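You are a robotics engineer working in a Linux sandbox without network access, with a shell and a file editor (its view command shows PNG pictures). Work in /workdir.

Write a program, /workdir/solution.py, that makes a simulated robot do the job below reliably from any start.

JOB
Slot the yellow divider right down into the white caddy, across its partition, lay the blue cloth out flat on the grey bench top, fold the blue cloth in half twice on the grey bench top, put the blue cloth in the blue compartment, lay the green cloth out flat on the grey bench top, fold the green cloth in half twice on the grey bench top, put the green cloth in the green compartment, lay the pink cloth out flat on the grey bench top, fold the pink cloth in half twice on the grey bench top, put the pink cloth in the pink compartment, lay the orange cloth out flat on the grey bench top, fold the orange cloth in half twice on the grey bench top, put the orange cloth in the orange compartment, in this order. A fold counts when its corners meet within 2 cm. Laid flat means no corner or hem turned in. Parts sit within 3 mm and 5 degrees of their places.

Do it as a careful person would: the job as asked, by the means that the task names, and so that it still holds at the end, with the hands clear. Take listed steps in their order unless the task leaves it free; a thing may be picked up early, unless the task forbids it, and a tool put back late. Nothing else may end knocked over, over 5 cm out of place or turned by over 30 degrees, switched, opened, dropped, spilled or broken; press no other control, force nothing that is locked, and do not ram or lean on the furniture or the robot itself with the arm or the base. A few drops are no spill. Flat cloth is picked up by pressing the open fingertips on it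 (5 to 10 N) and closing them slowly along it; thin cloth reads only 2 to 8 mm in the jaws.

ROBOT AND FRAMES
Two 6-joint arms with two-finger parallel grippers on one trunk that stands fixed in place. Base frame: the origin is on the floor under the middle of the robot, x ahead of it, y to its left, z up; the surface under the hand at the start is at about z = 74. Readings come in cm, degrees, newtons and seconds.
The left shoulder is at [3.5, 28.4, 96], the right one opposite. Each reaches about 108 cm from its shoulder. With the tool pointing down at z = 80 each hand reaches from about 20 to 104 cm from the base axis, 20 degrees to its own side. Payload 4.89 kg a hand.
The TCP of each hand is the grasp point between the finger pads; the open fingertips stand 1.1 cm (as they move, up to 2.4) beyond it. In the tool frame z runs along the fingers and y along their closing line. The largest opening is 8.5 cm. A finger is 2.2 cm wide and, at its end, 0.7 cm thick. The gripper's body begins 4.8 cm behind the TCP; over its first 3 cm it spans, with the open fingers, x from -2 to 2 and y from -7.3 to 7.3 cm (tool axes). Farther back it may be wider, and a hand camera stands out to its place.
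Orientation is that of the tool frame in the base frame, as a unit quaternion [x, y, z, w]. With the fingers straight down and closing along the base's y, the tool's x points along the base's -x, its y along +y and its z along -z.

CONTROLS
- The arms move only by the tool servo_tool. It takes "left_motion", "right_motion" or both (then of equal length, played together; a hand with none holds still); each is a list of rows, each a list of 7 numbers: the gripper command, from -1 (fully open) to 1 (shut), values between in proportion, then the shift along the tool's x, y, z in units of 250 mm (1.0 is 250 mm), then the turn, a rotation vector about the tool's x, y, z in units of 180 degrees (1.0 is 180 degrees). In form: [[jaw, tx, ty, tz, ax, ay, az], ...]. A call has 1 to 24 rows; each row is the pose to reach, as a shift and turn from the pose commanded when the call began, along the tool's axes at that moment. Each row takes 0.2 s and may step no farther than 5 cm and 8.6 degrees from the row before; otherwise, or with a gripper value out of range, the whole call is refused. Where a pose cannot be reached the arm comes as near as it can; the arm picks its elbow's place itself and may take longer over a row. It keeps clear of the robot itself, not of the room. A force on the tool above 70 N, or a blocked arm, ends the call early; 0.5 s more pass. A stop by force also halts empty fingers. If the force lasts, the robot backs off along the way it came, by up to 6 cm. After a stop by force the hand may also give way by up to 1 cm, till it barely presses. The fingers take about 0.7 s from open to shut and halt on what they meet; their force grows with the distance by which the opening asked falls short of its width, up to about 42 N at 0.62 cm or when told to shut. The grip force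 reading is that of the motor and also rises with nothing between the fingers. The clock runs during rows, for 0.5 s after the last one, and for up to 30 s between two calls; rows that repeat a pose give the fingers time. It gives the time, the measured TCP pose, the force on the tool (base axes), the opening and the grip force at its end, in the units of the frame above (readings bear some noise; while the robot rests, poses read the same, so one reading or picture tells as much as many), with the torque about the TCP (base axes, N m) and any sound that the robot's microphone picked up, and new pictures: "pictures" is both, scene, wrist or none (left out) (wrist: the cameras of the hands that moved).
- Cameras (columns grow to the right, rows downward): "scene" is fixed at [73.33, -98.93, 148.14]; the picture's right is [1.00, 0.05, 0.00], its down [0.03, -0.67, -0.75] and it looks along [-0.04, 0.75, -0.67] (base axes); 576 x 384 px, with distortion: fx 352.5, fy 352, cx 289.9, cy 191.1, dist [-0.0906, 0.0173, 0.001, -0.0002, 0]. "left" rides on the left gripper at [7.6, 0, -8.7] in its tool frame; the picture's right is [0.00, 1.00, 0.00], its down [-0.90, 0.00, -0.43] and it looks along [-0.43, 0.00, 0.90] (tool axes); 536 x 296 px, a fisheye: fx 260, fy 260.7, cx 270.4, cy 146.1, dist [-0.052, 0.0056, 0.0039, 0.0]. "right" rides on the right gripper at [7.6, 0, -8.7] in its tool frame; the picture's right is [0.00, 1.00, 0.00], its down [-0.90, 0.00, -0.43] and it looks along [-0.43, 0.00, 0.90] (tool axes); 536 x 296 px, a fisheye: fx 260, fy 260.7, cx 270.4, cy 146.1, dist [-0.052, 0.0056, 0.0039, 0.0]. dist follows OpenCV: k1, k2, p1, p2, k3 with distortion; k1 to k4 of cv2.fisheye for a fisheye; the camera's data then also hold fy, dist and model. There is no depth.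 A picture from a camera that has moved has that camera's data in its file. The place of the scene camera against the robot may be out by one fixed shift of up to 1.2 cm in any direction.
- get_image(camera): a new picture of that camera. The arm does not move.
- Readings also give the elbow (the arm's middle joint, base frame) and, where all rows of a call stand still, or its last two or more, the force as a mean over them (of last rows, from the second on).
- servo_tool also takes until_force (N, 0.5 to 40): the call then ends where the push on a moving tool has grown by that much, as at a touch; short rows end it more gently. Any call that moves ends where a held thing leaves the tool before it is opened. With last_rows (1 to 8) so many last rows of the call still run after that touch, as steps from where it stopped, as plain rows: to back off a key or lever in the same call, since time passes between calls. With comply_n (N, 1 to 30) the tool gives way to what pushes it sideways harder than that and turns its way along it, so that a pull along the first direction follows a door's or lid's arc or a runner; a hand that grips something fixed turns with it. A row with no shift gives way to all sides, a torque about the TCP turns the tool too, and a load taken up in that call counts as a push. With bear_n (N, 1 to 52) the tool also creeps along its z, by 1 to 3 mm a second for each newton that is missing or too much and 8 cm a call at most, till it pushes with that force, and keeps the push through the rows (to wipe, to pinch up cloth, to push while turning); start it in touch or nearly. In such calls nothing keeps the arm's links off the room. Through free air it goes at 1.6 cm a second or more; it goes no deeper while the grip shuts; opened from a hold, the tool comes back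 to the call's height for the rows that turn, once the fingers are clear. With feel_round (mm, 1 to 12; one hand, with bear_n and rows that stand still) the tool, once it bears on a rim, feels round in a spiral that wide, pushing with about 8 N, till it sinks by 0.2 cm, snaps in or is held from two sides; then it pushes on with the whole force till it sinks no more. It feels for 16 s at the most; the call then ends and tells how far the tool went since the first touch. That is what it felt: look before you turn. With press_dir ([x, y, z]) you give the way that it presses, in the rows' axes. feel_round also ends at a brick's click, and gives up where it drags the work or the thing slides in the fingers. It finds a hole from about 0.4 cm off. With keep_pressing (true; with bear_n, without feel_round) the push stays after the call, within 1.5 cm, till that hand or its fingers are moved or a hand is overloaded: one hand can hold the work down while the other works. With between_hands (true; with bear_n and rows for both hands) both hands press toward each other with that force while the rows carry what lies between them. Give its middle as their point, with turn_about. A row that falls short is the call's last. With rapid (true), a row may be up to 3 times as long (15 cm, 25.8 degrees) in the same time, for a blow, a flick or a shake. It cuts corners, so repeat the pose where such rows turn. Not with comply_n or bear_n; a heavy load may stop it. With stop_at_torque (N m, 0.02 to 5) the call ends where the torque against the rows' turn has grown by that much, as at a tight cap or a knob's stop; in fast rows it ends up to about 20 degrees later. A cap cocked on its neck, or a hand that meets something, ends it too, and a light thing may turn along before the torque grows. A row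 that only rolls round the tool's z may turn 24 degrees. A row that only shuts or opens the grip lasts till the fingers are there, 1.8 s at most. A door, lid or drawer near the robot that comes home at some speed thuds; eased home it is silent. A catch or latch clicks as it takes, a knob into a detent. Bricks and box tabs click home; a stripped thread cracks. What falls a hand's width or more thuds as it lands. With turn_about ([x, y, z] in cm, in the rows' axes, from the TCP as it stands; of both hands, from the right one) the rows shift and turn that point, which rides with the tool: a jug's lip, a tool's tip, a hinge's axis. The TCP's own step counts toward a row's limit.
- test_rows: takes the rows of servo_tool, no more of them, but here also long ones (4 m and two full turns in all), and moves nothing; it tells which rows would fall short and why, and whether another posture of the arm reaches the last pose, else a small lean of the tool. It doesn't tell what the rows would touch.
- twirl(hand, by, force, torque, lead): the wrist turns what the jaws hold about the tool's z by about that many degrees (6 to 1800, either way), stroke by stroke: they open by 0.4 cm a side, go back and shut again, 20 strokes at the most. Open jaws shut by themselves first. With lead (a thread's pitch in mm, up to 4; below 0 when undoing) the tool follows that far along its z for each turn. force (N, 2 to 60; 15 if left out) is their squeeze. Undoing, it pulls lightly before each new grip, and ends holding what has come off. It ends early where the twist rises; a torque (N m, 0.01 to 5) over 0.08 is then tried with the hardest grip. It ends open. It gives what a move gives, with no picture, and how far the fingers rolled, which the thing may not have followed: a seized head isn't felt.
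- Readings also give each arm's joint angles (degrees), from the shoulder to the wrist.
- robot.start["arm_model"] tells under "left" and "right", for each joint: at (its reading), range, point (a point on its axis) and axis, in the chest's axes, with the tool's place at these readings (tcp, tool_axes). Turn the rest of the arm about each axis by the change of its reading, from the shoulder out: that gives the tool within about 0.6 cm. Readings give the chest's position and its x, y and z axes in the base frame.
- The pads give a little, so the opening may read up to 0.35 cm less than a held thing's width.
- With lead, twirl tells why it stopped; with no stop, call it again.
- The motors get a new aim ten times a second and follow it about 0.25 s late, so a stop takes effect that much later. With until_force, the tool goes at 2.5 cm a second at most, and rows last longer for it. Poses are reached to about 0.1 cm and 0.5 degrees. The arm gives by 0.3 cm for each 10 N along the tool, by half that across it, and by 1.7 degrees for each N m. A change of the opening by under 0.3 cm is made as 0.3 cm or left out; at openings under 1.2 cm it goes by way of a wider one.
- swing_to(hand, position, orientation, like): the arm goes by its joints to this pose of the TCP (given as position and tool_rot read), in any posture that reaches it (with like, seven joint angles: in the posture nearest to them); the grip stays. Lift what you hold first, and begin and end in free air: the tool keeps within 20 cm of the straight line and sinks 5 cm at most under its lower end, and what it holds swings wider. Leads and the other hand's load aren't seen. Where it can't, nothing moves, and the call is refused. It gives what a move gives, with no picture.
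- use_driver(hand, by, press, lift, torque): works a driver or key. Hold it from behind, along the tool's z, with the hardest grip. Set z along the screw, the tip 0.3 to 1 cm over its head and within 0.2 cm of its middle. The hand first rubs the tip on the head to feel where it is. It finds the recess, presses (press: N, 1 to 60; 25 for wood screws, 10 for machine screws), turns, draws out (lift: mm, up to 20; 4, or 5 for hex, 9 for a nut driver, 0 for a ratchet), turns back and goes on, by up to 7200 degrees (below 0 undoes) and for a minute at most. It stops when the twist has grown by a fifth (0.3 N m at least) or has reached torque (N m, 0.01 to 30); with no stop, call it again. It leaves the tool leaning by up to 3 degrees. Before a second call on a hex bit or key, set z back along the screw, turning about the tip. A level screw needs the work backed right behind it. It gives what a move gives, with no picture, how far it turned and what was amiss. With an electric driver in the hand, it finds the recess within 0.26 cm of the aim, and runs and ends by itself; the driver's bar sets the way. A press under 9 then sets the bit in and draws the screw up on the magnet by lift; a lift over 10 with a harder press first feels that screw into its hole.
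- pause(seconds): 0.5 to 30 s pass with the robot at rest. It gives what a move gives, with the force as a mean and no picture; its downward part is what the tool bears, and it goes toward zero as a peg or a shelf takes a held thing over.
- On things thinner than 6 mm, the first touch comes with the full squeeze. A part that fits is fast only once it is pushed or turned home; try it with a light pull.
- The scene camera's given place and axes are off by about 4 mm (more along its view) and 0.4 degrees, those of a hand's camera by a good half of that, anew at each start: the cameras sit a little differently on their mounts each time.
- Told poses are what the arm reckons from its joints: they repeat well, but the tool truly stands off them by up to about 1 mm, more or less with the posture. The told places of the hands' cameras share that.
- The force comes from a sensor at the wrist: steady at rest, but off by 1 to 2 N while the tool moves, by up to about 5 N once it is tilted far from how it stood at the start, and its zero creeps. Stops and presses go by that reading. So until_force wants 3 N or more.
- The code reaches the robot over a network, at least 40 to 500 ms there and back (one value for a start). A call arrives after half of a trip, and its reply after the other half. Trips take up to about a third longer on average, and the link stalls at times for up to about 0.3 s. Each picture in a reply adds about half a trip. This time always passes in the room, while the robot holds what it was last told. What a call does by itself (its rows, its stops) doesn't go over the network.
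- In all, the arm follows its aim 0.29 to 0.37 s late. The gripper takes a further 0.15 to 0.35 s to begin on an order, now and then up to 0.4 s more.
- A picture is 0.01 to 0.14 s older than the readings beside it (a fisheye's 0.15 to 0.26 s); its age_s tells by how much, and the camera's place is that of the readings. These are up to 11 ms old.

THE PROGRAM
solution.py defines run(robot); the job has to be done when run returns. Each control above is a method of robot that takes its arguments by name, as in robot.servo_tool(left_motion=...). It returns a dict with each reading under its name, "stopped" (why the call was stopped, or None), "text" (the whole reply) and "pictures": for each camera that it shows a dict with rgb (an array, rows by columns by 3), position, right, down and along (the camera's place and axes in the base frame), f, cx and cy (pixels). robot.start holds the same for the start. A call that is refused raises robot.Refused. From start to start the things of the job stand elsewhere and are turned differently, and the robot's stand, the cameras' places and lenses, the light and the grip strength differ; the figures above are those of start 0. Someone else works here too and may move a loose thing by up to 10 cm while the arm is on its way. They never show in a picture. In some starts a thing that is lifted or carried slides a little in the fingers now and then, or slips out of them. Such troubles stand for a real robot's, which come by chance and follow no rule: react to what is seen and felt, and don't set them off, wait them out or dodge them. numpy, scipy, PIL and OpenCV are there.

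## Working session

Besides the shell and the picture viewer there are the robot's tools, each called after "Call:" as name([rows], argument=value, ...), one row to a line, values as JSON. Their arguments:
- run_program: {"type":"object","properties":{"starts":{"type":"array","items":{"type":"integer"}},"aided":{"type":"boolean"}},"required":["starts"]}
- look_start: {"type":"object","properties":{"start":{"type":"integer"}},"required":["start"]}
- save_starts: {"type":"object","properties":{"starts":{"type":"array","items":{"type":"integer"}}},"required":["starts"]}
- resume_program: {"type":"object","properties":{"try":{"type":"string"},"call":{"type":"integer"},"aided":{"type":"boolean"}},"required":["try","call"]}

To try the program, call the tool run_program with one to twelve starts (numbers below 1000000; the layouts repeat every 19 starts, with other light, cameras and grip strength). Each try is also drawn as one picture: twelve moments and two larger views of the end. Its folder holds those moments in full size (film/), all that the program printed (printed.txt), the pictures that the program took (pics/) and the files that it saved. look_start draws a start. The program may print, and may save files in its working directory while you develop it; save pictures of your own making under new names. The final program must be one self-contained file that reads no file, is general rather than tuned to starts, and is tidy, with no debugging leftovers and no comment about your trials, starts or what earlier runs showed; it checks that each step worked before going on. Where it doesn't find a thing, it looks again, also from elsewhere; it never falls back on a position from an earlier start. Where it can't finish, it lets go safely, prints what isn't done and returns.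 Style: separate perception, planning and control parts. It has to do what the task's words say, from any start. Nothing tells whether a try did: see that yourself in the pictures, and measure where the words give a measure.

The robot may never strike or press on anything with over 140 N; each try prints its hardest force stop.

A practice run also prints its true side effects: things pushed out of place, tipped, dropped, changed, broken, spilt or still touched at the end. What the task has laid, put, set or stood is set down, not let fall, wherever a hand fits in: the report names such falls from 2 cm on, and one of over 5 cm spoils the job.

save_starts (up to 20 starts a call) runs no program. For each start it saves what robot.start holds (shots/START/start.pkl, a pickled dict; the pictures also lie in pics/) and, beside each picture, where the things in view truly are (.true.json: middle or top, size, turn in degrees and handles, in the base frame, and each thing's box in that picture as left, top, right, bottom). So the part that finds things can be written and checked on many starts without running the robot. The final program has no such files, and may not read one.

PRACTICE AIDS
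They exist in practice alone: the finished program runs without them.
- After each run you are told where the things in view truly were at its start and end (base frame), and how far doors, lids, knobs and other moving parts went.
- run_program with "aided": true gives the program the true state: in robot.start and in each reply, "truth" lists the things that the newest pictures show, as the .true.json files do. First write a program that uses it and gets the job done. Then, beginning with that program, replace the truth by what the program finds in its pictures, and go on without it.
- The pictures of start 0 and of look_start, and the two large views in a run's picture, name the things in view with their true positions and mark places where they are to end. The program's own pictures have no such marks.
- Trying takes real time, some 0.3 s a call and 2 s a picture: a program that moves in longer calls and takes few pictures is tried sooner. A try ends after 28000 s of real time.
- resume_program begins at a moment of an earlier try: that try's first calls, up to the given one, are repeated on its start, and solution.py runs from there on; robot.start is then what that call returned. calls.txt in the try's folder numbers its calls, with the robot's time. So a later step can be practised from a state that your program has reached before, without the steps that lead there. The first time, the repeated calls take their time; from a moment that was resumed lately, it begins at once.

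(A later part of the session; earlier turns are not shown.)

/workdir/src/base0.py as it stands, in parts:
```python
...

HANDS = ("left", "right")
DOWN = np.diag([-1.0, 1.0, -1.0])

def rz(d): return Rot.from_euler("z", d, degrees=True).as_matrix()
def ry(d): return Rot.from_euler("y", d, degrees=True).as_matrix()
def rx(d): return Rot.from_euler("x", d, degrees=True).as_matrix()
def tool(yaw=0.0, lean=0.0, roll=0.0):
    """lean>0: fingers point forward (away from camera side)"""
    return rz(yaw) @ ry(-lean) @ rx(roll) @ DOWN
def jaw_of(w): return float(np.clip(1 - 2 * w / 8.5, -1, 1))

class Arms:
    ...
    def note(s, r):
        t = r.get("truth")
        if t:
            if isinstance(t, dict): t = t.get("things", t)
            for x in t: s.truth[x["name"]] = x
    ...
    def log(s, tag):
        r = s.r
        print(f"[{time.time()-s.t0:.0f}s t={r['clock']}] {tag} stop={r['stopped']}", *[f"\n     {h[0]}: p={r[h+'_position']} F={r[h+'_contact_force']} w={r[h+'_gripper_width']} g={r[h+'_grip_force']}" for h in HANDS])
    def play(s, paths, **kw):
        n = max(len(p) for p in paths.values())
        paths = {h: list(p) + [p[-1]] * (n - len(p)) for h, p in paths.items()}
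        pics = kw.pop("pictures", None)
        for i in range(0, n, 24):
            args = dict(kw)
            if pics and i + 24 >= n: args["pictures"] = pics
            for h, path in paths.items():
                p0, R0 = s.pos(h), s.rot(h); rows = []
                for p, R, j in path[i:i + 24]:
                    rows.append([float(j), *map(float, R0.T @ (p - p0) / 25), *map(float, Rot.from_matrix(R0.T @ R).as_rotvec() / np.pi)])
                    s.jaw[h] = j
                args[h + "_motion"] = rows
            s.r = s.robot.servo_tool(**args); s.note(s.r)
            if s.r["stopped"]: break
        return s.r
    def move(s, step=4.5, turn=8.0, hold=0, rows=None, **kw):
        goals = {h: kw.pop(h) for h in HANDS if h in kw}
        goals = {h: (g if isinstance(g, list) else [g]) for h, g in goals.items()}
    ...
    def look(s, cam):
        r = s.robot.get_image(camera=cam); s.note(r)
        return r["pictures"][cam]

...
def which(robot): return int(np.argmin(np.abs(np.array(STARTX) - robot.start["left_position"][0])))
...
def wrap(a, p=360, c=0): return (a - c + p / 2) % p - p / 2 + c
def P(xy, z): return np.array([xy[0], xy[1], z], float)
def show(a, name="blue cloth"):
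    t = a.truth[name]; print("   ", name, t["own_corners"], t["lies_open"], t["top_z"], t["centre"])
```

Call:
run_program(starts=[0,2,5,10], aided=true)

```text
start 0: the program ran to its end; ended at 31 s after 9 calls; force stops 0; side effects: none; picture: runs/003_start0/film.png
truly, at the start (base frame, cm): yellow divider middle [64.0, -21.0, 77.2], turned -90.0 degrees; blue cloth middle [54.8, 20.2, 75.8], its own corners [[59.8, 21.9, 74.1], [52.1, 24.3, 74.1], [45.1, 11.2, 74.3], [65.0, 14.9, 74.1]], 36% lying open; grey bench top top [70.0, -12.7, 74.0], turned -90.0 degrees; blue compartment top [55.6, -33.6, 74.4], turned -90.0 degrees; green cloth middle [74.4, 30.7, 75.7], its own corners [[78.0, 31.1, 74.1], [74.8, 24.8, 74.1], [80.7, 28.3, 77.3], [77.4, 41.4, 74.1]], 24% lying open; green compartment top [55.6, -50.4, 74.4], turned -90.0 degrees; pink cloth middle [86.8, 13.5, 75.4], its own corners [[82.6, 21.9, 74.1], [83.2, 12.2, 74.1], [92.4, 2.2, 74.1], [97.4, 11.3, 74.5]], 29% lying open; pink compartment top [72.4, -33.6, 74.4], turned -90.0 degrees; orange cloth middle [86.2, -12.5, 75.5], its own corners [[84.2, -3.5, 74.1], [90.4, -11.4, 74.1], [91.0, -22.7, 74.5], [74.4, -9.6, 74.1]], 38% lying open; orange compartment top [72.4, -50.4, 74.4], turned -90.0 degrees; white cloth caddy middle [64.0, -42.0, 76.0], turned -90.0 degrees; divider stand middle [64.0, -21.0, 75.1], turned -90.0 degrees
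truly, at the end (base frame, cm): yellow divider middle [64.0, -21.0, 77.2], turned -90.0 degrees; blue cloth middle [69.3, 20.3, 75.4], its own corners [[61.9, 22.8, 74.1], [57.6, 21.4, 76.8], [77.0, 11.5, 76.0], [82.3, 18.2, 74.1]], 31% lying open; grey bench top top [70.0, -12.7, 74.0], turned -90.0 degrees; blue compartment top [55.6, -33.6, 74.4], turned -90.0 degrees; green cloth middle [74.4, 30.7, 75.7], its own corners [[78.0, 31.1, 74.1], [74.8, 24.8, 74.1], [80.7, 28.3, 77.3], [77.4, 41.4, 74.1]], 23% lying open; green compartment top [55.6, -50.4, 74.4], turned -90.0 degrees; pink cloth middle [86.9, 13.6, 75.4], its own corners [[82.6, 21.9, 74.1], [83.2, 12.2, 74.1], [92.4, 2.2, 74.1], [97.4, 11.3, 74.4]], 29% lying open; pink compartment top [72.4, -33.6, 74.4], turned -90.0 degrees; orange cloth middle [86.2, -12.5, 75.5], its own corners [[84.2, -3.5, 74.1], [90.4, -11.4, 74.1], [91.0, -22.7, 74.5], [74.4, -9.6, 74.1]], 38% lying open; orange compartment top [72.4, -50.4, 74.4], turned -90.0 degrees; divider stand middle [64.0, -21.0, 75.1], turned -90.0 degrees; white cloth caddy middle [64.0, -42.0, 76.0], turned -90.0 degrees
start 0 1798086284.6302083
{'right': -57.0, 'left': -92.0} {'right': 45.0, 'left': -45.0}
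[4s t=3.3] above stop=None 
     l: p=[63.68, 14.95, 83.93] F=[-0.2, -0.3, 0.8] w=3.56 g=0.0 
     r: p=[46.15, 11.4, 84.19] F=[0.1, 0.3, 0.0] w=3.56 g=0.0
[5s t=4.9] press stop=None 
     l: p=[63.72, 14.92, 80.2] F=[-0.1, -0.6, 0.3] w=3.56 g=0.1 
     r: p=[46.14, 11.5, 83.68] F=[-0.1, 0.2, -0.1] w=3.56 g=0.0
[9s t=8.3] shut stop=None 
     l: p=[63.72, 14.95, 78.12] F=[0.1, -0.5, -0.2] w=0.0 g=32.4 
     r: p=[46.16, 11.41, 81.17] F=[0.2, 0.0, 0.0] w=0.0 g=34.0
    blue cloth [[59.8, 21.9, 74.1], [52.1, 24.3, 74.1], [45.1, 11.2, 74.3], [65.0, 14.9, 74.1]] 0.36 79.7 [54.8, 20.2, 75.8]
[11s t=9.9] lift stop=None 
     l: p=[63.69, 14.97, 80.77] F=[0.4, -1.0, -0.3] w=0.0 g=32.9 
     r: p=[46.17, 11.57, 84.65] F=[-0.3, 0.3, -0.1] w=0.0 g=33.9
    blue cloth [[59.8, 21.9, 74.1], [52.1, 24.3, 74.1], [45.1, 11.2, 74.3], [65.0, 14.9, 74.1]] 0.36 79.7 [54.8, 20.2, 75.8]
[16s t=13.9] hang stop=None 
     l: p=[39.99, 13.08, 105.98] F=[-0.1, -0.7, -0.1] w=0.0 g=32.1 
     r: p=[40.1, -9.04, 105.91] F=[-0.6, 0.4, -0.2] w=0.0 g=34.0
    blue cloth [[59.8, 21.9, 74.1], [52.1, 24.3, 74.1], [45.1, 11.2, 74.3], [65.0, 14.9, 74.1]] 0.36 79.7 [54.8, 20.2, 75.8]
[22s t=18.7] stretch stop=None 
     l: p=[40.02, 17.04, 105.96] F=[0.1, -0.3, -0.5] w=0.0 g=32.6 
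     r: p=[40.03, -13.06, 106.08] F=[-0.1, 0.2, -0.1] w=0.0 g=34.1
    blue cloth [[59.8, 21.9, 74.1], [52.1, 24.3, 74.1], [45.1, 11.2, 74.3], [65.0, 14.9, 74.1]] 0.36 79.7 [54.8, 20.2, 75.8]
[34s t=24.1] drag stop=None 
     l: p=[74.05, 16.7, 77.12] F=[0.1, -0.2, -0.6] w=0.0 g=32.4 
     r: p=[73.92, -12.76, 76.89] F=[0.1, -0.3, 0.2] w=0.0 g=33.4
    blue cloth [[61.8, 22.8, 74.1], [57.4, 21.5, 76.6], [75.5, 10.7, 76.2], [81.6, 17.1, 74.1]] 0.31 79.2 [68.9, 20.1, 75.4]
[43s t=27.7] open stop=None 
     l: p=[74.02, 16.7, 77.12] F=[-0.1, -0.3, -0.1] w=3.52 g=0.1 
     r: p=[73.9, -12.76, 76.89] F=[-0.1, -0.7, -0.1] w=3.48 g=0.1
[49s t=30.5] look stop=None 
     l: p=[67.94, 5.04, 107.94] F=[0.0, -1.1, 0.1] w=8.52 g=0.0 
     r: p=[62.95, -24.93, 107.98] F=[0.0, -0.2, -0.1] w=8.52 g=0.1
    blue cloth [[61.9, 22.8, 74.1], [57.6, 21.4, 76.8], [77.0, 11.5, 76.0], [82.3, 18.2, 74.1]] 0.31 79.2 [69.3, 20.3, 75.4]
1798086334.0374146

start 2: the program ran to its end; ended at 26 s after 9 calls; force stops 0; side effects: none; picture: runs/003_start2/film.png
truly, at the start (base frame, cm): yellow divider middle [59.0, -21.0, 77.2], turned -90.0 degrees; blue cloth middle [49.7, 20.2, 75.8], its own corners [[54.8, 21.9, 74.1], [47.1, 24.4, 74.1], [40.1, 11.2, 74.3], [60.0, 14.9, 74.1]], 36% lying open; grey bench top top [65.0, -12.7, 74.0], turned -90.0 degrees; blue compartment top [50.6, -33.6, 74.4], turned -90.0 degrees; green cloth middle [69.5, 30.8, 75.8], its own corners [[71.8, 30.5, 74.1], [69.8, 24.2, 74.3], [74.8, 31.1, 78.0], [73.5, 40.8, 74.1]], 22% lying open; green compartment top [50.6, -50.4, 74.4], turned -90.0 degrees; pink cloth middle [82.7, 11.2, 75.4], its own corners [[78.9, 18.1, 74.1], [79.5, 10.3, 74.1], [89.2, -0.2, 74.1], [80.2, 9.2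, 75.0]], 22% lying open; pink compartment top [67.4, -33.6, 74.4], turned -90.0 degrees; orange cloth middle [81.2, -12.5, 75.5], its own corners [[79.2, -3.4, 74.1], [85.4, -11.4, 74.1], [86.0, -22.7, 74.5], [69.4, -9.6, 74.1]], 38% lying open; orange compartment top [67.4, -50.4, 74.4], turned -90.0 degrees; white cloth caddy middle [59.0, -42.0, 76.0], turned -90.0 degrees; divider stand middle [59.0, -21.0, 75.1], turned -90.0 degrees
truly, at the end (base frame, cm): yellow divider middle [59.0, -21.0, 77.2], turned -90.0 degrees; blue cloth middle [64.7, 20.5, 75.2], its own corners [[57.5, 22.8, 74.1], [54.1, 16.7, 75.2], [72.6, 12.4, 75.1], [77.9, 19.9, 74.1]], 35% lying open; grey bench top top [65.0, -12.7, 74.0], turned -90.0 degrees; blue compartment top [50.6, -33.6, 74.4], turned -90.0 degrees; green cloth middle [69.5, 30.9, 75.8], its own corners [[71.8, 30.5, 74.1], [70.1, 24.4, 74.1], [74.8, 31.2, 78.0], [73.5, 40.8, 74.1]], 22% lying open; green compartment top [50.6, -50.4, 74.4], turned -90.0 degrees; pink cloth middle [82.7, 11.2, 75.4], its own corners [[78.9, 18.1, 74.1], [79.5, 10.3, 74.1], [89.2, -0.2, 74.1], [80.2, 9.2, 75.0]], 22% lying open; pink compartment top [67.4, -33.6, 74.4], turned -90.0 degrees; orange cloth middle [81.2, -12.5, 75.5], its own corners [[79.2, -3.4, 74.1], [85.4, -11.4, 74.1], [86.0, -22.7, 74.5], [69.4, -9.6, 74.1]], 38% lying open; orange compartment top [67.4, -50.4, 74.4], turned -90.0 degrees; divider stand middle [59.0, -21.0, 75.1], turned -90.0 degrees; white cloth caddy middle [59.0, -42.0, 76.0], turned -90.0 degrees
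start 2 1798086283.9552279
{'right': 33.0, 'left': -2.0} {'right': 135.0, 'left': 45.0}
[4s t=3.3] above stop=None 
     l: p=[57.98, 15.01, 84.11] F=[0.3, 0.3, 0.6] w=3.55 g=0.0 
     r: p=[42.74, 10.72, 84.71] F=[0.2, -0.6, -0.1] w=3.51 g=0.1
[4s t=4.2] press stop=None 
     l: p=[58.02, 14.92, 80.17] F=[0.4, 0.0, 0.3] w=3.55 g=0.1 
     r: p=[42.76, 10.72, 84.62] F=[0.1, -0.5, 0.1] w=3.51 g=0.1
[7s t=6.5] shut stop=None 
     l: p=[58.04, 14.93, 79.49] F=[0.2, -0.1, 0.8] w=0.0 g=22.0 
     r: p=[42.77, 10.75, 82.51] F=[0.1, -0.6, 0.0] w=0.0 g=20.1
    blue cloth [[54.8, 21.9, 74.1], [47.1, 24.4, 74.1], [40.1, 11.2, 74.3], [60.0, 14.9, 74.1]] 0.36 79.7 [49.7, 20.2, 75.8]
[9s t=7.5] lift stop=None 
     l: p=[58.04, 14.9, 79.69] F=[0.0, 0.3, 0.6] w=0.0 g=22.2 
     r: p=[42.67, 10.83, 83.56] F=[-0.1, -0.1, -0.6] w=0.0 g=20.2
    blue cloth [[54.8, 21.9, 74.1], [47.1, 24.4, 74.1], [40.1, 11.2, 74.3], [60.0, 14.9, 74.1]] 0.36 79.7 [49.7, 20.2, 75.8]
[15s t=10.8] hang stop=None 
     l: p=[34.94, 13.06, 106.06] F=[1.0, 0.0, 0.2] w=0.0 g=21.4 
     r: p=[34.92, -8.96, 106.02] F=[0.3, 0.0, -0.2] w=0.0 g=20.9
    blue cloth [[54.8, 21.9, 74.1], [47.1, 24.4, 74.1], [40.1, 11.2, 74.3], [60.0, 14.9, 74.1]] 0.36 79.7 [49.7, 20.2, 75.8]
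[20s t=14.8] stretch stop=None 
     l: p=[35.01, 17.0, 106.02] F=[0.0, -0.4, 0.7] w=0.0 g=21.9 
     r: p=[35.0, -12.94, 106.02] F=[-0.4, 0.6, 0.1] w=0.0 g=20.4
    blue cloth [[54.8, 21.9, 74.1], [47.1, 24.4, 74.1], [40.1, 11.2, 74.3], [60.0, 14.9, 74.1]] 0.36 79.7 [49.7, 20.2, 75.8]
[30s t=19.4] drag stop=None 
     l: p=[69.08, 16.63, 76.99] F=[0.4, 0.2, 0.3] w=0.0 g=22.5 
     r: p=[68.99, -12.49, 77.0] F=[-0.3, -0.4, -0.1] w=0.0 g=20.9
    blue cloth [[57.5, 22.6, 74.1], [54.1, 16.7, 75.2], [73.7, 11.7, 75.6], [78.6, 19.4, 74.1]] 0.35 79.1 [65.3, 19.9, 75.2]
[36s t=21.7] open stop=None 
     l: p=[69.07, 16.64, 77.02] F=[0.3, -0.1, -0.4] w=3.47 g=0.0 
     r: p=[68.95, -12.49, 77.01] F=[0.2, -0.2, 0.3] w=3.47 g=0.1
[42s t=26.2] look stop=None 
     l: p=[62.9, 4.9, 107.93] F=[0.1, 0.7, 0.2] w=8.5 g=0.0 
     r: p=[58.04, -25.03, 108.0] F=[0.0, 0.3, -1.0] w=8.5 g=0.0
    blue cloth [[57.5, 22.8, 74.1], [54.1, 16.7, 75.2], [72.6, 12.4, 75.1], [77.9, 19.9, 74.1]] 0.35 79.0 [64.7, 20.5, 75.2]
1798086325.926645

start 5: the program ran to its end; ended at 30 s after 9 calls; force stops 0; side effects: none; picture: runs/003_start5/film.png
truly, at the start (base frame, cm): yellow divider middle [59.0, -21.0, 77.2], turned -90.0 degrees; blue cloth middle [49.8, 20.2, 75.8], its own corners [[54.8, 21.9, 74.1], [47.1, 24.3, 74.1], [40.1, 11.2, 74.3], [60.0, 14.9, 74.1]], 36% lying open; grey bench top top [65.0, -12.7, 74.0], turned -90.0 degrees; blue compartment top [50.6, -33.6, 74.4], turned -90.0 degrees; green cloth middle [68.7, 31.3, 75.6], its own corners [[72.4, 31.1, 74.1], [70.9, 25.6, 75.1], [74.0, 28.1, 77.6], [72.6, 41.5, 74.1]], 23% lying open; green compartment top [50.6, -50.4, 74.4], turned -90.0 degrees; pink cloth middle [82.3, 12.7, 75.6],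 its own corners [[77.6, 19.2, 74.1], [76.0, 10.8, 74.1], [89.5, 2.1, 74.1], [92.6, 12.0, 74.4]], 28% lying open; pink compartment top [67.4, -33.6, 74.4], turned -90.0 degrees; orange cloth middle [81.2, -12.5, 75.5], its own corners [[79.2, -3.5, 74.1], [85.4, -11.4, 74.1], [86.0, -22.7, 74.5], [69.4, -9.6, 74.1]], 38% lying open; orange compartment top [67.4, -50.4, 74.4], turned -90.0 degrees; divider stand middle [59.0, -21.0, 75.1], turned -90.0 degrees; white cloth caddy middle [59.0, -42.0, 76.0], turned -90.0 degrees
truly, at the end (base frame, cm): yellow divider middle [59.0, -21.0, 77.2], turned -90.0 degrees; blue cloth middle [65.2, 19.7, 75.0], its own corners [[58.3, 24.4, 74.1], [51.5, 22.5, 75.2], [72.2, 10.6, 76.0], [77.3, 14.3, 74.1]], 41% lying open; grey bench top top [65.0, -12.7, 74.0], turned -90.0 degrees; blue compartment top [50.6, -33.6, 74.4], turned -90.0 degrees; green cloth middle [68.7, 31.3, 75.6], its own corners [[72.4, 31.1, 74.1], [70.9, 25.6, 75.1], [74.0, 28.1, 77.6], [72.6, 41.5, 74.1]], 23% lying open; green compartment top [50.6, -50.4, 74.4], turned -90.0 degrees; pink cloth middle [82.4, 12.7, 75.6], its own corners [[77.6, 19.2, 74.1], [77.5, 10.3, 74.1], [89.5, 2.1, 74.1], [92.6, 12.0, 74.4]], 28% lying open; pink compartment top [67.4, -33.6, 74.4], turned -90.0 degrees; orange cloth middle [81.2, -12.5, 75.5], its own corners [[79.2, -3.5, 74.1], [85.4, -11.4, 74.1], [86.0, -22.7, 74.5], [69.4, -9.6, 74.1]], 38% lying open; orange compartment top [67.4, -50.4, 74.4], turned -90.0 degrees; divider stand middle [59.0, -21.0, 75.1], turned -90.0 degrees; white cloth caddy middle [59.0, -42.0, 76.0], turned -90.0 degrees
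start 5 1798086287.6993735
{'right': -12.0, 'left': 43.0} {'right': 90.0, 'left': 90.0}
[4s t=3.4] above stop=None 
     l: p=[58.19, 15.02, 84.07] F=[-0.1, 0.0, 0.5] w=3.46 g=0.0 
     r: p=[41.96, 11.06, 84.53] F=[0.2, 0.4, 0.7] w=3.53 g=0.0
[5s t=4.9] press stop=None 
     l: p=[58.22, 15.01, 80.14] F=[0.2, -0.2, 0.1] w=3.46 g=0.0 
     r: p=[41.97, 11.05, 84.22] F=[-0.4, 0.2, 0.1] w=3.53 g=0.1
[8s t=7.5] shut stop=None 
     l: p=[58.24, 15.02, 78.66] F=[0.2, 0.2, 0.5] w=0.0 g=18.7 
     r: p=[42.0, 11.05, 82.9] F=[0.0, 0.3, 0.5] w=0.0 g=21.4
    blue cloth [[54.8, 21.9, 74.1], [47.1, 24.3, 74.1], [40.1, 11.2, 74.3], [60.0, 14.9, 74.1]] 0.36 79.7 [49.8, 20.2, 75.8]
[11s t=9.1] lift stop=None 
     l: p=[58.2, 15.0, 80.67] F=[-0.2, -0.1, 0.1] w=0.0 g=18.5 
     r: p=[41.9, 11.27, 84.81] F=[-0.2, 0.1, 0.5] w=0.0 g=21.1
    blue cloth [[54.8, 21.9, 74.1], [47.1, 24.3, 74.1], [40.1, 11.2, 74.3], [60.0, 14.9, 74.1]] 0.36 79.7 [49.8, 20.2, 75.8]
[17s t=13.0] hang stop=None 
     l: p=[34.94, 13.06, 105.94] F=[-0.3, 0.0, -0.1] w=0.0 g=19.5 
     r: p=[34.88, -8.9, 106.07] F=[-0.2, 0.0, 0.1] w=0.0 g=21.0
    blue cloth [[54.8, 21.9, 74.1], [47.1, 24.3, 74.1], [40.1, 11.2, 74.3], [60.0, 14.9, 74.1]] 0.36 79.7 [49.8, 20.2, 75.8]
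[24s t=17.6] stretch stop=None 
     l: p=[35.04, 17.01, 105.98] F=[0.1, -0.4, 0.1] w=0.0 g=18.4 
     r: p=[35.0, -13.0, 106.03] F=[0.2, 0.0, -0.3] w=0.0 g=21.6
    blue cloth [[54.8, 21.9, 74.1], [47.1, 24.3, 74.1], [40.1, 11.2, 74.3], [60.0, 14.9, 74.1]] 0.36 79.7 [49.8, 20.2, 75.8]
[35s t=23.1] drag stop=None 
     l: p=[69.03, 16.74, 77.08] F=[-0.8, -0.1, 0.2] w=0.0 g=18.9 
     r: p=[69.07, -12.72, 76.98] F=[-0.2, 0.5, 0.5] w=0.0 g=20.6
    blue cloth [[56.6, 23.9, 74.1], [52.3, 22.9, 75.7], [70.3, 9.8, 76.7], [76.5, 14.9, 74.1]] 0.33 79.0 [64.0, 19.5, 75.3]
[41s t=25.8] open stop=None 
     l: p=[69.03, 16.75, 77.05] F=[-0.2, -0.2, 0.4] w=3.43 g=0.2 
     r: p=[69.03, -12.72, 77.01] F=[-0.5, 1.1, 0.3] w=3.46 g=0.0
[48s t=29.6] look stop=None 
     l: p=[62.91, 5.06, 108.08] F=[0.2, -0.5, -0.3] w=8.5 g=0.0 
     r: p=[57.84, -24.86, 108.02] F=[-0.5, -0.1, 0.9] w=8.5 g=0.2
    blue cloth [[58.3, 24.4, 74.1], [51.5, 22.5, 75.2], [72.2, 10.6, 76.0], [77.3, 14.3, 74.1]] 0.41 78.3 [65.2, 19.7, 75.0]
1798086335.4582644

start 10: the program ran to its end; ended at 26 s after 9 calls; force stops 0; side effects: none; picture: runs/003_start10/film.png
truly, at the start (base frame, cm): yellow divider middle [64.0, -21.0, 77.2], turned -90.0 degrees; blue cloth middle [54.8, 20.2, 75.8], its own corners [[59.8, 21.9, 74.1], [52.1, 24.3, 74.1], [45.1, 11.2, 74.3], [65.0, 14.9, 74.1]], 36% lying open; grey bench top top [70.0, -12.7, 74.0], turned -90.0 degrees; blue compartment top [55.6, -33.6, 74.4], turned -90.0 degrees; green cloth middle [80.4, 28.5, 75.5], its own corners [[83.7, 26.8, 74.1], [77.7, 21.7, 74.1], [86.9, 29.8, 74.4], [88.0, 37.0, 74.1]], 26% lying open; green compartment top [55.6, -50.4, 74.4], turned -90.0 degrees; pink cloth middle [84.5, 9.3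, 75.8], its own corners [[80.9, 16.1, 74.1], [80.7, 7.9, 74.1], [92.4, -1.5, 74.1], [79.7, 10.7, 77.8]], 26% lying open; pink compartment top [72.4, -33.6, 74.4], turned -90.0 degrees; orange cloth middle [86.2, -12.5, 75.5], its own corners [[84.2, -3.5, 74.1], [90.4, -11.4, 74.1], [91.0, -22.7, 74.5], [74.4, -9.6, 74.1]], 38% lying open; orange compartment top [72.4, -50.4, 74.4], turned -90.0 degrees; white cloth caddy middle [64.0, -42.0, 76.0], turned -90.0 degrees; divider stand middle [64.0, -21.0, 75.1], turned -90.0 degrees
truly, at the end (base frame, cm): yellow divider middle [64.0, -21.0, 77.2], turned -90.0 degrees; blue cloth middle [69.8, 20.1, 75.0], its own corners [[63.9, 23.1, 74.2], [57.9, 16.4, 75.2], [77.2, 11.7, 76.5], [82.8, 17.9, 74.4]], 37% lying open; grey bench top top [70.0, -12.7, 74.0], turned -90.0 degrees; blue compartment top [55.6, -33.6, 74.4], turned -90.0 degrees; green cloth middle [80.4, 28.5, 75.5], its own corners [[83.7, 26.8, 74.1], [77.7, 22.0, 74.1], [86.9, 29.8, 74.4], [88.0, 37.0, 74.1]], 26% lying open; green compartment top [55.6, -50.4, 74.4], turned -90.0 degrees; pink cloth middle [84.4, 9.3, 75.8], its own corners [[81.0, 16.2, 74.1], [80.7, 7.9, 74.1], [92.4, -1.5, 74.1], [78.8, 10.3, 76.8]], 27% lying open; pink compartment top [72.4, -33.6, 74.4], turned -90.0 degrees; orange cloth middle [86.2, -12.5, 75.5], its own corners [[84.2, -3.5, 74.1], [90.4, -11.4, 74.1], [91.0, -22.7, 74.5], [74.4, -9.6, 74.1]], 38% lying open; orange compartment top [72.4, -50.4, 74.4], turned -90.0 degrees; divider stand middle [64.0, -21.0, 75.1], turned -90.0 degrees; white cloth caddy middle [64.0, -42.0, 76.0], turned -90.0 degrees
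start 10 1798086284.9566984
{'right': -102.0, 'left': -47.0} {'right': 0.0, 'left': 0.0}
[5s t=3.6] above stop=None 
     l: p=[63.16, 14.96, 83.97] F=[0.0, 0.2, 0.3] w=3.55 g=0.1 
     r: p=[47.1, 10.78, 84.62] F=[0.4, 0.3, -0.6] w=3.55 g=0.0
[6s t=4.7] press stop=None 
     l: p=[63.16, 14.95, 80.18] F=[0.1, -0.4, 0.5] w=3.55 g=0.0 
     r: p=[47.08, 10.77, 84.55] F=[0.3, 0.8, 0.2] w=3.55 g=0.1
[9s t=7.1] shut stop=None 
     l: p=[63.16, 14.96, 78.85] F=[0.2, -0.5, 0.2] w=0.0 g=35.1 
     r: p=[47.07, 10.75, 83.24] F=[1.4, 1.2, 0.3] w=0.0 g=33.0
    blue cloth [[59.8, 21.9, 74.1], [52.1, 24.3, 74.1], [45.1, 11.2, 74.3], [65.0, 14.9, 74.1]] 0.36 79.7 [54.8, 20.2, 75.8]
[11s t=8.2] lift stop=None 
     l: p=[63.19, 14.94, 80.74] F=[-0.1, -0.3, 0.5] w=0.0 g=34.4 
     r: p=[47.02, 10.9, 84.27] F=[1.0, 0.7, -0.6] w=0.0 g=33.2
    blue cloth [[59.8, 21.9, 74.1], [52.1, 24.3, 74.1], [45.1, 11.2, 74.3], [65.0, 14.9, 74.1]] 0.36 79.7 [54.8, 20.2, 75.8]
[16s t=11.8] hang stop=None 
     l: p=[39.98, 13.08, 105.97] F=[0.1, 0.0, 0.0] w=0.0 g=34.5 
     r: p=[39.95, -9.09, 105.97] F=[0.5, 0.7, -0.1] w=0.0 g=33.2
    blue cloth [[59.8, 21.9, 74.1], [52.1, 24.3, 74.1], [45.1, 11.2, 74.3], [65.0, 14.9, 74.1]] 0.36 79.7 [54.8, 20.2, 75.8]
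[22s t=16.0] stretch stop=None 
     l: p=[40.01, 16.99, 106.01] F=[-0.1, -0.5, 0.2] w=0.0 g=35.7 
     r: p=[40.02, -12.98, 105.97] F=[1.1, 0.7, -0.3] w=0.0 g=32.9
    blue cloth [[59.8, 21.9, 74.1], [52.1, 24.3, 74.1], [45.1, 11.2, 74.3], [65.0, 14.9, 74.1]] 0.36 79.7 [54.8, 20.2, 75.8]
[32s t=20.8] drag stop=None 
     l: p=[74.06, 16.45, 77.06] F=[-0.3, -0.1, 0.3] w=0.0 g=34.9 
     r: p=[73.96, -12.67, 76.97] F=[0.3, 0.3, 0.4] w=0.0 g=33.1
    blue cloth [[63.7, 22.9, 74.2], [57.8, 16.5, 75.2], [77.3, 10.9, 76.6], [82.8, 17.2, 74.4]] 0.37 78.5 [69.8, 19.5, 75.1]
[38s t=23.1] open stop=None 
     l: p=[74.02, 16.45, 77.04] F=[-0.1, -0.2, 0.3] w=3.48 g=0.0 
     r: p=[73.94, -12.69, 76.89] F=[0.6, 0.6, 0.3] w=3.48 g=0.1
[43s t=25.7] look stop=None 
     l: p=[67.92, 5.07, 108.02] F=[0.5, -0.4, -0.4] w=8.53 g=0.0 
     r: p=[63.04, -24.89, 108.01] F=[1.4, 0.3, -0.6] w=8.47 g=0.1
    blue cloth [[63.9, 23.1, 74.2], [57.9, 16.4, 75.2], [77.2, 11.7, 76.5], [82.8, 17.9, 74.4]] 0.37 78.2 [69.8, 20.1, 75.0]
1798086327.6030862
```

```bash
cd /workdir; ls runs; for d in runs/00[3-6]*; do echo $d; cat $d/printed.txt; done
```

```text
002_start0
003_start0
003_start10
003_start2
003_start5
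runs/003_start0
start 0 1798086284.6302083
{'right': -57.0, 'left': -92.0} {'right': 45.0, 'left': -45.0}
[4s t=3.3] above stop=None 
     l: p=[63.68, 14.95, 83.93] F=[-0.2, -0.3, 0.8] w=3.56 g=0.0 
     r: p=[46.15, 11.4, 84.19] F=[0.1, 0.3, 0.0] w=3.56 g=0.0
[5s t=4.9] press stop=None 
     l: p=[63.72, 14.92, 80.2] F=[-0.1, -0.6, 0.3] w=3.56 g=0.1 
     r: p=[46.14, 11.5, 83.68] F=[-0.1, 0.2, -0.1] w=3.56 g=0.0
[9s t=8.3] shut stop=None 
     l: p=[63.72, 14.95, 78.12] F=[0.1, -0.5, -0.2] w=0.0 g=32.4 
     r: p=[46.16, 11.41, 81.17] F=[0.2, 0.0, 0.0] w=0.0 g=34.0
    blue cloth [[59.8, 21.9, 74.1], [52.1, 24.3, 74.1], [45.1, 11.2, 74.3], [65.0, 14.9, 74.1]] 0.36 79.7 [54.8, 20.2, 75.8]
[11s t=9.9] lift stop=None 
     l: p=[63.69, 14.97, 80.77] F=[0.4, -1.0, -0.3] w=0.0 g=32.9 
     r: p=[46.17, 11.57, 84.65] F=[-0.3, 0.3, -0.1] w=0.0 g=33.9
    blue cloth [[59.8, 21.9, 74.1], [52.1, 24.3, 74.1], [45.1, 11.2, 74.3], [65.0, 14.9, 74.1]] 0.36 79.7 [54.8, 20.2, 75.8]
[16s t=13.9] hang stop=None 
     l: p=[39.99, 13.08, 105.98] F=[-0.1, -0.7, -0.1] w=0.0 g=32.1 
     r: p=[40.1, -9.04, 105.91] F=[-0.6, 0.4, -0.2] w=0.0 g=34.0
    blue cloth [[59.8, 21.9, 74.1], [52.1, 24.3, 74.1], [45.1, 11.2, 74.3], [65.0, 14.9, 74.1]] 0.36 79.7 [54.8, 20.2, 75.8]
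[22s t=18.7] stretch stop=None 
     l: p=[40.02, 17.04, 105.96] F=[0.1, -0.3, -0.5] w=0.0 g=32.6 
     r: p=[40.03, -13.06, 106.08] F=[-0.1, 0.2, -0.1] w=0.0 g=34.1
    blue cloth [[59.8, 21.9, 74.1], [52.1, 24.3, 74.1], [45.1, 11.2, 74.3], [65.0, 14.9, 74.1]] 0.36 79.7 [54.8, 20.2, 75.8]
[34s t=24.1] drag stop=None 
     l: p=[74.05, 16.7, 77.12] F=[0.1, -0.2, -0.6] w=0.0 g=32.4 
     r: p=[73.92, -12.76, 76.89] F=[0.1, -0.3, 0.2] w=0.0 g=33.4
    blue cloth [[61.8, 22.8, 74.1], [57.4, 21.5, 76.6], [75.5, 10.7, 76.2], [81.6, 17.1, 74.1]] 0.31 79.2 [68.9, 20.1, 75.4]
[43s t=27.7] open stop=None 
     l: p=[74.02, 16.7, 77.12] F=[-0.1, -0.3, -0.1] w=3.52 g=0.1 
     r: p=[73.9, -12.76, 76.89] F=[-0.1, -0.7, -0.1] w=3.48 g=0.1
[49s t=30.5] look stop=None 
     l: p=[67.94, 5.04, 107.94] F=[0.0, -1.1, 0.1] w=8.52 g=0.0 
     r: p=[62.95, -24.93, 107.98] F=[0.0, -0.2, -0.1] w=8.52 g=0.1
    blue cloth [[61.9, 22.8, 74.1], [57.6, 21.4, 76.8], [77.0, 11.5, 76.0], [82.3, 18.2, 74.1]] 0.31 79.2 [69.3, 20.3, 75.4]
1798086334.0374146
runs/003_start10
start 10 1798086284.9566984
{'right': -102.0, 'left': -47.0} {'right': 0.0, 'left': 0.0}
[5s t=3.6] above stop=None 
     l: p=[63.16, 14.96, 83.97] F=[0.0, 0.2, 0.3] w=3.55 g=0.1 
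     r: p=[47.1, 10.78, 84.62] F=[0.4, 0.3, -0.6] w=3.55 g=0.0
[6s t=4.7] press stop=None 
     l: p=[63.16, 14.95, 80.18] F=[0.1, -0.4, 0.5] w=3.55 g=0.0 
     r: p=[47.08, 10.77, 84.55] F=[0.3, 0.8, 0.2] w=3.55 g=0.1
[9s t=7.1] shut stop=None 
     l: p=[63.16, 14.96, 78.85] F=[0.2, -0.5, 0.2] w=0.0 g=35.1 
     r: p=[47.07, 10.75, 83.24] F=[1.4, 1.2, 0.3] w=0.0 g=33.0
    blue cloth [[59.8, 21.9, 74.1], [52.1, 24.3, 74.1], [45.1, 11.2, 74.3], [65.0, 14.9, 74.1]] 0.36 79.7 [54.8, 20.2, 75.8]
[11s t=8.2] lift stop=None 
     l: p=[63.19, 14.94, 80.74] F=[-0.1, -0.3, 0.5] w=0.0 g=34.4 
     r: p=[47.02, 10.9, 84.27] F=[1.0, 0.7, -0.6] w=0.0 g=33.2
    blue cloth [[59.8, 21.9, 74.1], [52.1, 24.3, 74.1], [45.1, 11.2, 74.3], [65.0, 14.9, 74.1]] 0.36 79.7 [54.8, 20.2, 75.8]
[16s t=11.8] hang stop=None 
     l: p=[39.98, 13.08, 105.97] F=[0.1, 0.0, 0.0] w=0.0 g=34.5 
     r: p=[39.95, -9.09, 105.97] F=[0.5, 0.7, -0.1] w=0.0 g=33.2
    blue cloth [[59.8, 21.9, 74.1], [52.1, 24.3, 74.1], [45.1, 11.2, 74.3], [65.0, 14.9, 74.1]] 0.36 79.7 [54.8, 20.2, 75.8]
[22s t=16.0] stretch stop=None 
     l: p=[40.01, 16.99, 106.01] F=[-0.1, -0.5, 0.2] w=0.0 g=35.7 
     r: p=[40.02, -12.98, 105.97] F=[1.1, 0.7, -0.3] w=0.0 g=32.9
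    blue cloth [[59.8, 21.9, 74.1], [52.1, 24.3, 74.1], [45.1, 11.2, 74.3], [65.0, 14.9, 74.1]] 0.36 79.7 [54.8, 20.2, 75.8]
[32s t=20.8] drag stop=None 
     l: p=[74.06, 16.45, 77.06] F=[-0.3, -0.1, 0.3] w=0.0 g=34.9 
     r: p=[73.96, -12.67, 76.97] F=[0.3, 0.3, 0.4] w=0.0 g=33.1
    blue cloth [[63.7, 22.9, 74.2], [57.8, 16.5, 75.2], [77.3, 10.9, 76.6], [82.8, 17.2, 74.4]] 0.37 78.5 [69.8, 19.5, 75.1]
[38s t=23.1] open stop=None 
     l: p=[74.02, 16.45, 77.04] F=[-0.1, -0.2, 0.3] w=3.48 g=0.0 
     r: p=[73.94, -12.69, 76.89] F=[0.6, 0.6, 0.3] w=3.48 g=0.1
[43s t=25.7] look stop=None 
     l: p=[67.92, 5.07, 108.02] F=[0.5, -0.4, -0.4] w=8.53 g=0.0 
     r: p=[63.04, -24.89, 108.01] F=[1.4, 0.3, -0.6] w=8.47 g=0.1
    blue cloth [[63.9, 23.1, 74.2], [57.9, 16.4, 75.2], [77.2, 11.7, 76.5], [82.8, 17.9, 74.4]] 0.37 78.2 [69.8, 20.1, 75.0]
1798086327.6030862
runs/003_start2
start 2 1798086283.9552279
{'right': 33.0, 'left': -2.0} {'right': 135.0, 'left': 45.0}
[4s t=3.3] above stop=None 
     l: p=[57.98, 15.01, 84.11] F=[0.3, 0.3, 0.6] w=3.55 g=0.0 
     r: p=[42.74, 10.72, 84.71] F=[0.2, -0.6, -0.1] w=3.51 g=0.1
[4s t=4.2] press stop=None 
     l: p=[58.02, 14.92, 80.17] F=[0.4, 0.0, 0.3] w=3.55 g=0.1 
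     r: p=[42.76, 10.72, 84.62] F=[0.1, -0.5, 0.1] w=3.51 g=0.1
[7s t=6.5] shut stop=None 
     l: p=[58.04, 14.93, 79.49] F=[0.2, -0.1, 0.8] w=0.0 g=22.0 
     r: p=[42.77, 10.75, 82.51] F=[0.1, -0.6, 0.0] w=0.0 g=20.1
    blue cloth [[54.8, 21.9, 74.1], [47.1, 24.4, 74.1], [40.1, 11.2, 74.3], [60.0, 14.9, 74.1]] 0.36 79.7 [49.7, 20.2, 75.8]
[9s t=7.5] lift stop=None 
     l: p=[58.04, 14.9, 79.69] F=[0.0, 0.3, 0.6] w=0.0 g=22.2 
     r: p=[42.67, 10.83, 83.56] F=[-0.1, -0.1, -0.6] w=0.0 g=20.2
    blue cloth [[54.8, 21.9, 74.1], [47.1, 24.4, 74.1], [40.1, 11.2, 74.3], [60.0, 14.9, 74.1]] 0.36 79.7 [49.7, 20.2, 75.8]
[15s t=10.8] hang stop=None 
     l: p=[34.94, 13.06, 106.06] F=[1.0, 0.0, 0.2] w=0.0 g=21.4 
     r: p=[34.92, -8.96, 106.02] F=[0.3, 0.0, -0.2] w=0.0 g=20.9
    blue cloth [[54.8, 21.9, 74.1], [47.1, 24.4, 74.1], [40.1, 11.2, 74.3], [60.0, 14.9, 74.1]] 0.36 79.7 [49.7, 20.2, 75.8]
[20s t=14.8] stretch stop=None 
     l: p=[35.01, 17.0, 106.02] F=[0.0, -0.4, 0.7] w=0.0 g=21.9 
     r: p=[35.0, -12.94, 106.02] F=[-0.4, 0.6, 0.1] w=0.0 g=20.4
    blue cloth [[54.8, 21.9, 74.1], [47.1, 24.4, 74.1], [40.1, 11.2, 74.3], [60.0, 14.9, 74.1]] 0.36 79.7 [49.7, 20.2, 75.8]
[30s t=19.4] drag stop=None 
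     l: p=[69.08, 16.63, 76.99] F=[0.4, 0.2, 0.3] w=0.0 g=22.5 
     r: p=[68.99, -12.49, 77.0] F=[-0.3, -0.4, -0.1] w=0.0 g=20.9
    blue cloth [[57.5, 22.6, 74.1], [54.1, 16.7, 75.2], [73.7, 11.7, 75.6], [78.6, 19.4, 74.1]] 0.35 79.1 [65.3, 19.9, 75.2]
[36s t=21.7] open stop=None 
     l: p=[69.07, 16.64, 77.02] F=[0.3, -0.1, -0.4] w=3.47 g=0.0 
     r: p=[68.95, -12.49, 77.01] F=[0.2, -0.2, 0.3] w=3.47 g=0.1
[42s t=26.2] look stop=None 
     l: p=[62.9, 4.9, 107.93] F=[0.1, 0.7, 0.2] w=8.5 g=0.0 
     r: p=[58.04, -25.03, 108.0] F=[0.0, 0.3, -1.0] w=8.5 g=0.0
    blue cloth [[57.5, 22.8, 74.1], [54.1, 16.7, 75.2], [72.6, 12.4, 75.1], [77.9, 19.9, 74.1]] 0.35 79.0 [64.7, 20.5, 75.2]
1798086325.926645
runs/003_start5
start 5 1798086287.6993735
{'right': -12.0, 'left': 43.0} {'right': 90.0, 'left': 90.0}
[4s t=3.4] above stop=None 
     l: p=[58.19, 15.02, 84.07] F=[-0.1, 0.0, 0.5] w=3.46 g=0.0 
     r: p=[41.96, 11.06, 84.53] F=[0.2, 0.4, 0.7] w=3.53 g=0.0
[5s t=4.9] press stop=None 
     l: p=[58.22, 15.01, 80.14] F=[0.2, -0.2, 0.1] w=3.46 g=0.0 
     r: p=[41.97, 11.05, 84.22] F=[-0.4, 0.2, 0.1] w=3.53 g=0.1
[8s t=7.5] shut stop=None 
     l: p=[58.24, 15.02, 78.66] F=[0.2, 0.2, 0.5] w=0.0 g=18.7 
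     r: p=[42.0, 11.05, 82.9] F=[0.0, 0.3, 0.5] w=0.0 g=21.4
    blue cloth [[54.8, 21.9, 74.1], [47.1, 24.3, 74.1], [40.1, 11.2, 74.3], [60.0, 14.9, 74.1]] 0.36 79.7 [49.8, 20.2, 75.8]
[11s t=9.1] lift stop=None 
     l: p=[58.2, 15.0, 80.67] F=[-0.2, -0.1, 0.1] w=0.0 g=18.5 
     r: p=[41.9, 11.27, 84.81] F=[-0.2, 0.1, 0.5] w=0.0 g=21.1
    blue cloth [[54.8, 21.9, 74.1], [47.1, 24.3, 74.1], [40.1, 11.2, 74.3], [60.0, 14.9, 74.1]] 0.36 79.7 [49.8, 20.2, 75.8]
[17s t=13.0] hang stop=None 
     l: p=[34.94, 13.06, 105.94] F=[-0.3, 0.0, -0.1] w=0.0 g=19.5 
     r: p=[34.88, -8.9, 106.07] F=[-0.2, 0.0, 0.1] w=0.0 g=21.0
    blue cloth [[54.8, 21.9, 74.1], [47.1, 24.3, 74.1], [40.1, 11.2, 74.3], [60.0, 14.9, 74.1]] 0.36 79.7 [49.8, 20.2, 75.8]
[24s t=17.6] stretch stop=None 
     l: p=[35.04, 17.01, 105.98] F=[0.1, -0.4, 0.1] w=0.0 g=18.4 
     r: p=[35.0, -13.0, 106.03] F=[0.2, 0.0, -0.3] w=0.0 g=21.6
    blue cloth [[54.8, 21.9, 74.1], [47.1, 24.3, 74.1], [40.1, 11.2, 74.3], [60.0, 14.9, 74.1]] 0.36 79.7 [49.8, 20.2, 75.8]
[35s t=23.1] drag stop=None 
     l: p=[69.03, 16.74, 77.08] F=[-0.8, -0.1, 0.2] w=0.0 g=18.9 
     r: p=[69.07, -12.72, 76.98] F=[-0.2, 0.5, 0.5] w=0.0 g=20.6
    blue cloth [[56.6, 23.9, 74.1], [52.3, 22.9, 75.7], [70.3, 9.8, 76.7], [76.5, 14.9, 74.1]] 0.33 79.0 [64.0, 19.5, 75.3]
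[41s t=25.8] open stop=None 
     l: p=[69.03, 16.75, 77.05] F=[-0.2, -0.2, 0.4] w=3.43 g=0.2 
     r: p=[69.03, -12.72, 77.01] F=[-0.5, 1.1, 0.3] w=3.46 g=0.0
[48s t=29.6] look stop=None 
     l: p=[62.91, 5.06, 108.08] F=[0.2, -0.5, -0.3] w=8.5 g=0.0 
     r: p=[57.84, -24.86, 108.02] F=[-0.5, -0.1, 0.9] w=8.5 g=0.2
    blue cloth [[58.3, 24.4, 74.1], [51.5, 22.5, 75.2], [72.2, 10.6, 76.0], [77.3, 14.3, 74.1]] 0.41 78.3 [65.2, 19.7, 75.0]
1798086335.4582644
```

```bash
cd /workdir; python3 - <<'EOF'
s=open('src/base0.py').read()
s=s.replace('HANDS = ("left", "right")','''HANDS = ("left", "right")
_LOG = open("log.txt", "w")
def print(*x):
    _LOG.write(" ".join(map(str, x)) + "\\n"); _LOG.flush()''')
s=s.replace('''            s.r = s.robot.servo_tool(**args); s.note(s.r)
''','''            s.r = s.robot.servo_tool(**args); s.note(s.r)
            extra = s.r["text"].split("chest axes")[-1].split("\\n")[1:]
            if extra: print("   >>", extra)
''')
s=s.replace('''f"\\n     {h[0]}: p=''','''f" | {h[0]}: p=''').replace(" stop={r['stopped']}","")
open('src/base0.py','w').write(s)
EOF
cat > src/e3.py <<'EOF'

def run(robot):
    a = Arms(robot); s = which(robot); print("start", s, time.time())
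    name, k, b, off = {0: ("blue", 2, 33, 0), 2: ("blue", 2, 33, 90), 5: ("blue", 3, 178, 0), 10: ("blue", 3, 178, 90), 1: ("blue", 2, 33, 45), 4: ("orange", 3, -20, 0), 9: ("orange", 3, -20, 90), 12: ("orange", 3, -20, 45)}[s]
    name += " cloth"
    c = np.array(a.truth[name]["own_corners"])[k, :2]
    ex = a.truth["grey bench top"]["top"][0] - 27; y0 = a.truth["grey bench top"]["top"][1] + 13
    d = {0: 1.3, 90: 2.0, 45: 1.8}[off]
    yaw = wrap(b + off - 90, 180)
    pt = c + d * np.array([np.cos(np.radians(b)), np.sin(np.radians(b))])
    w = jaw_of(3.5)
    a.move(right=((45, -45, 105),))
    a.move(left=[(P(pt, 86), tool(yaw), w), (P(pt, 77.2),)], pictures="wrist"); a.log("above")
    a.move(left=(P(pt, 76.3),), rows=2); a.log("press")
    a.move(left=(None, None, 1), rows=6, bear_n=7, pictures="wrist"); a.log("shut"); show(a, name)
    a.move(left=(P(pt, 82),), pictures="wrist"); a.log("lift"); show(a, name)
    a.move(left=[(P(pt, 110),), ((55, 10, 120), tool(-67))], right=((55, -15, 106), tool(90, 65)), pictures="both"); a.log("hang"); show(a, name)
    for y in (-22, 23, 68):
        a.move(left=(None, tool(y)), hold=2); a.look("right"); a.log("turn"); show(a, name)
    a.move(right=((45, -45, 105), tool()))
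    ye = wrap(yaw + 180 - b)
    a.move(left=[((ex - 6, y0, 115), tool(ye)), ((ex - 6, y0, 80),), ((ex + 31, y0, 77.5),)], step=3.5, pictures="both"); a.log("drag"); show(a, name)
    a.move(left=(None, None, w), rows=3); a.log("open")
    a.move(left=[((ex + 31, y0, 84),), ((ex + 22, y0, 108), tool(0, -13), -1)], pictures="both"); a.log("look"); show(a, name)
    print(time.time())
EOF
cat src/base0.py src/e3.py > solution.py
```

```text
(no output)
```

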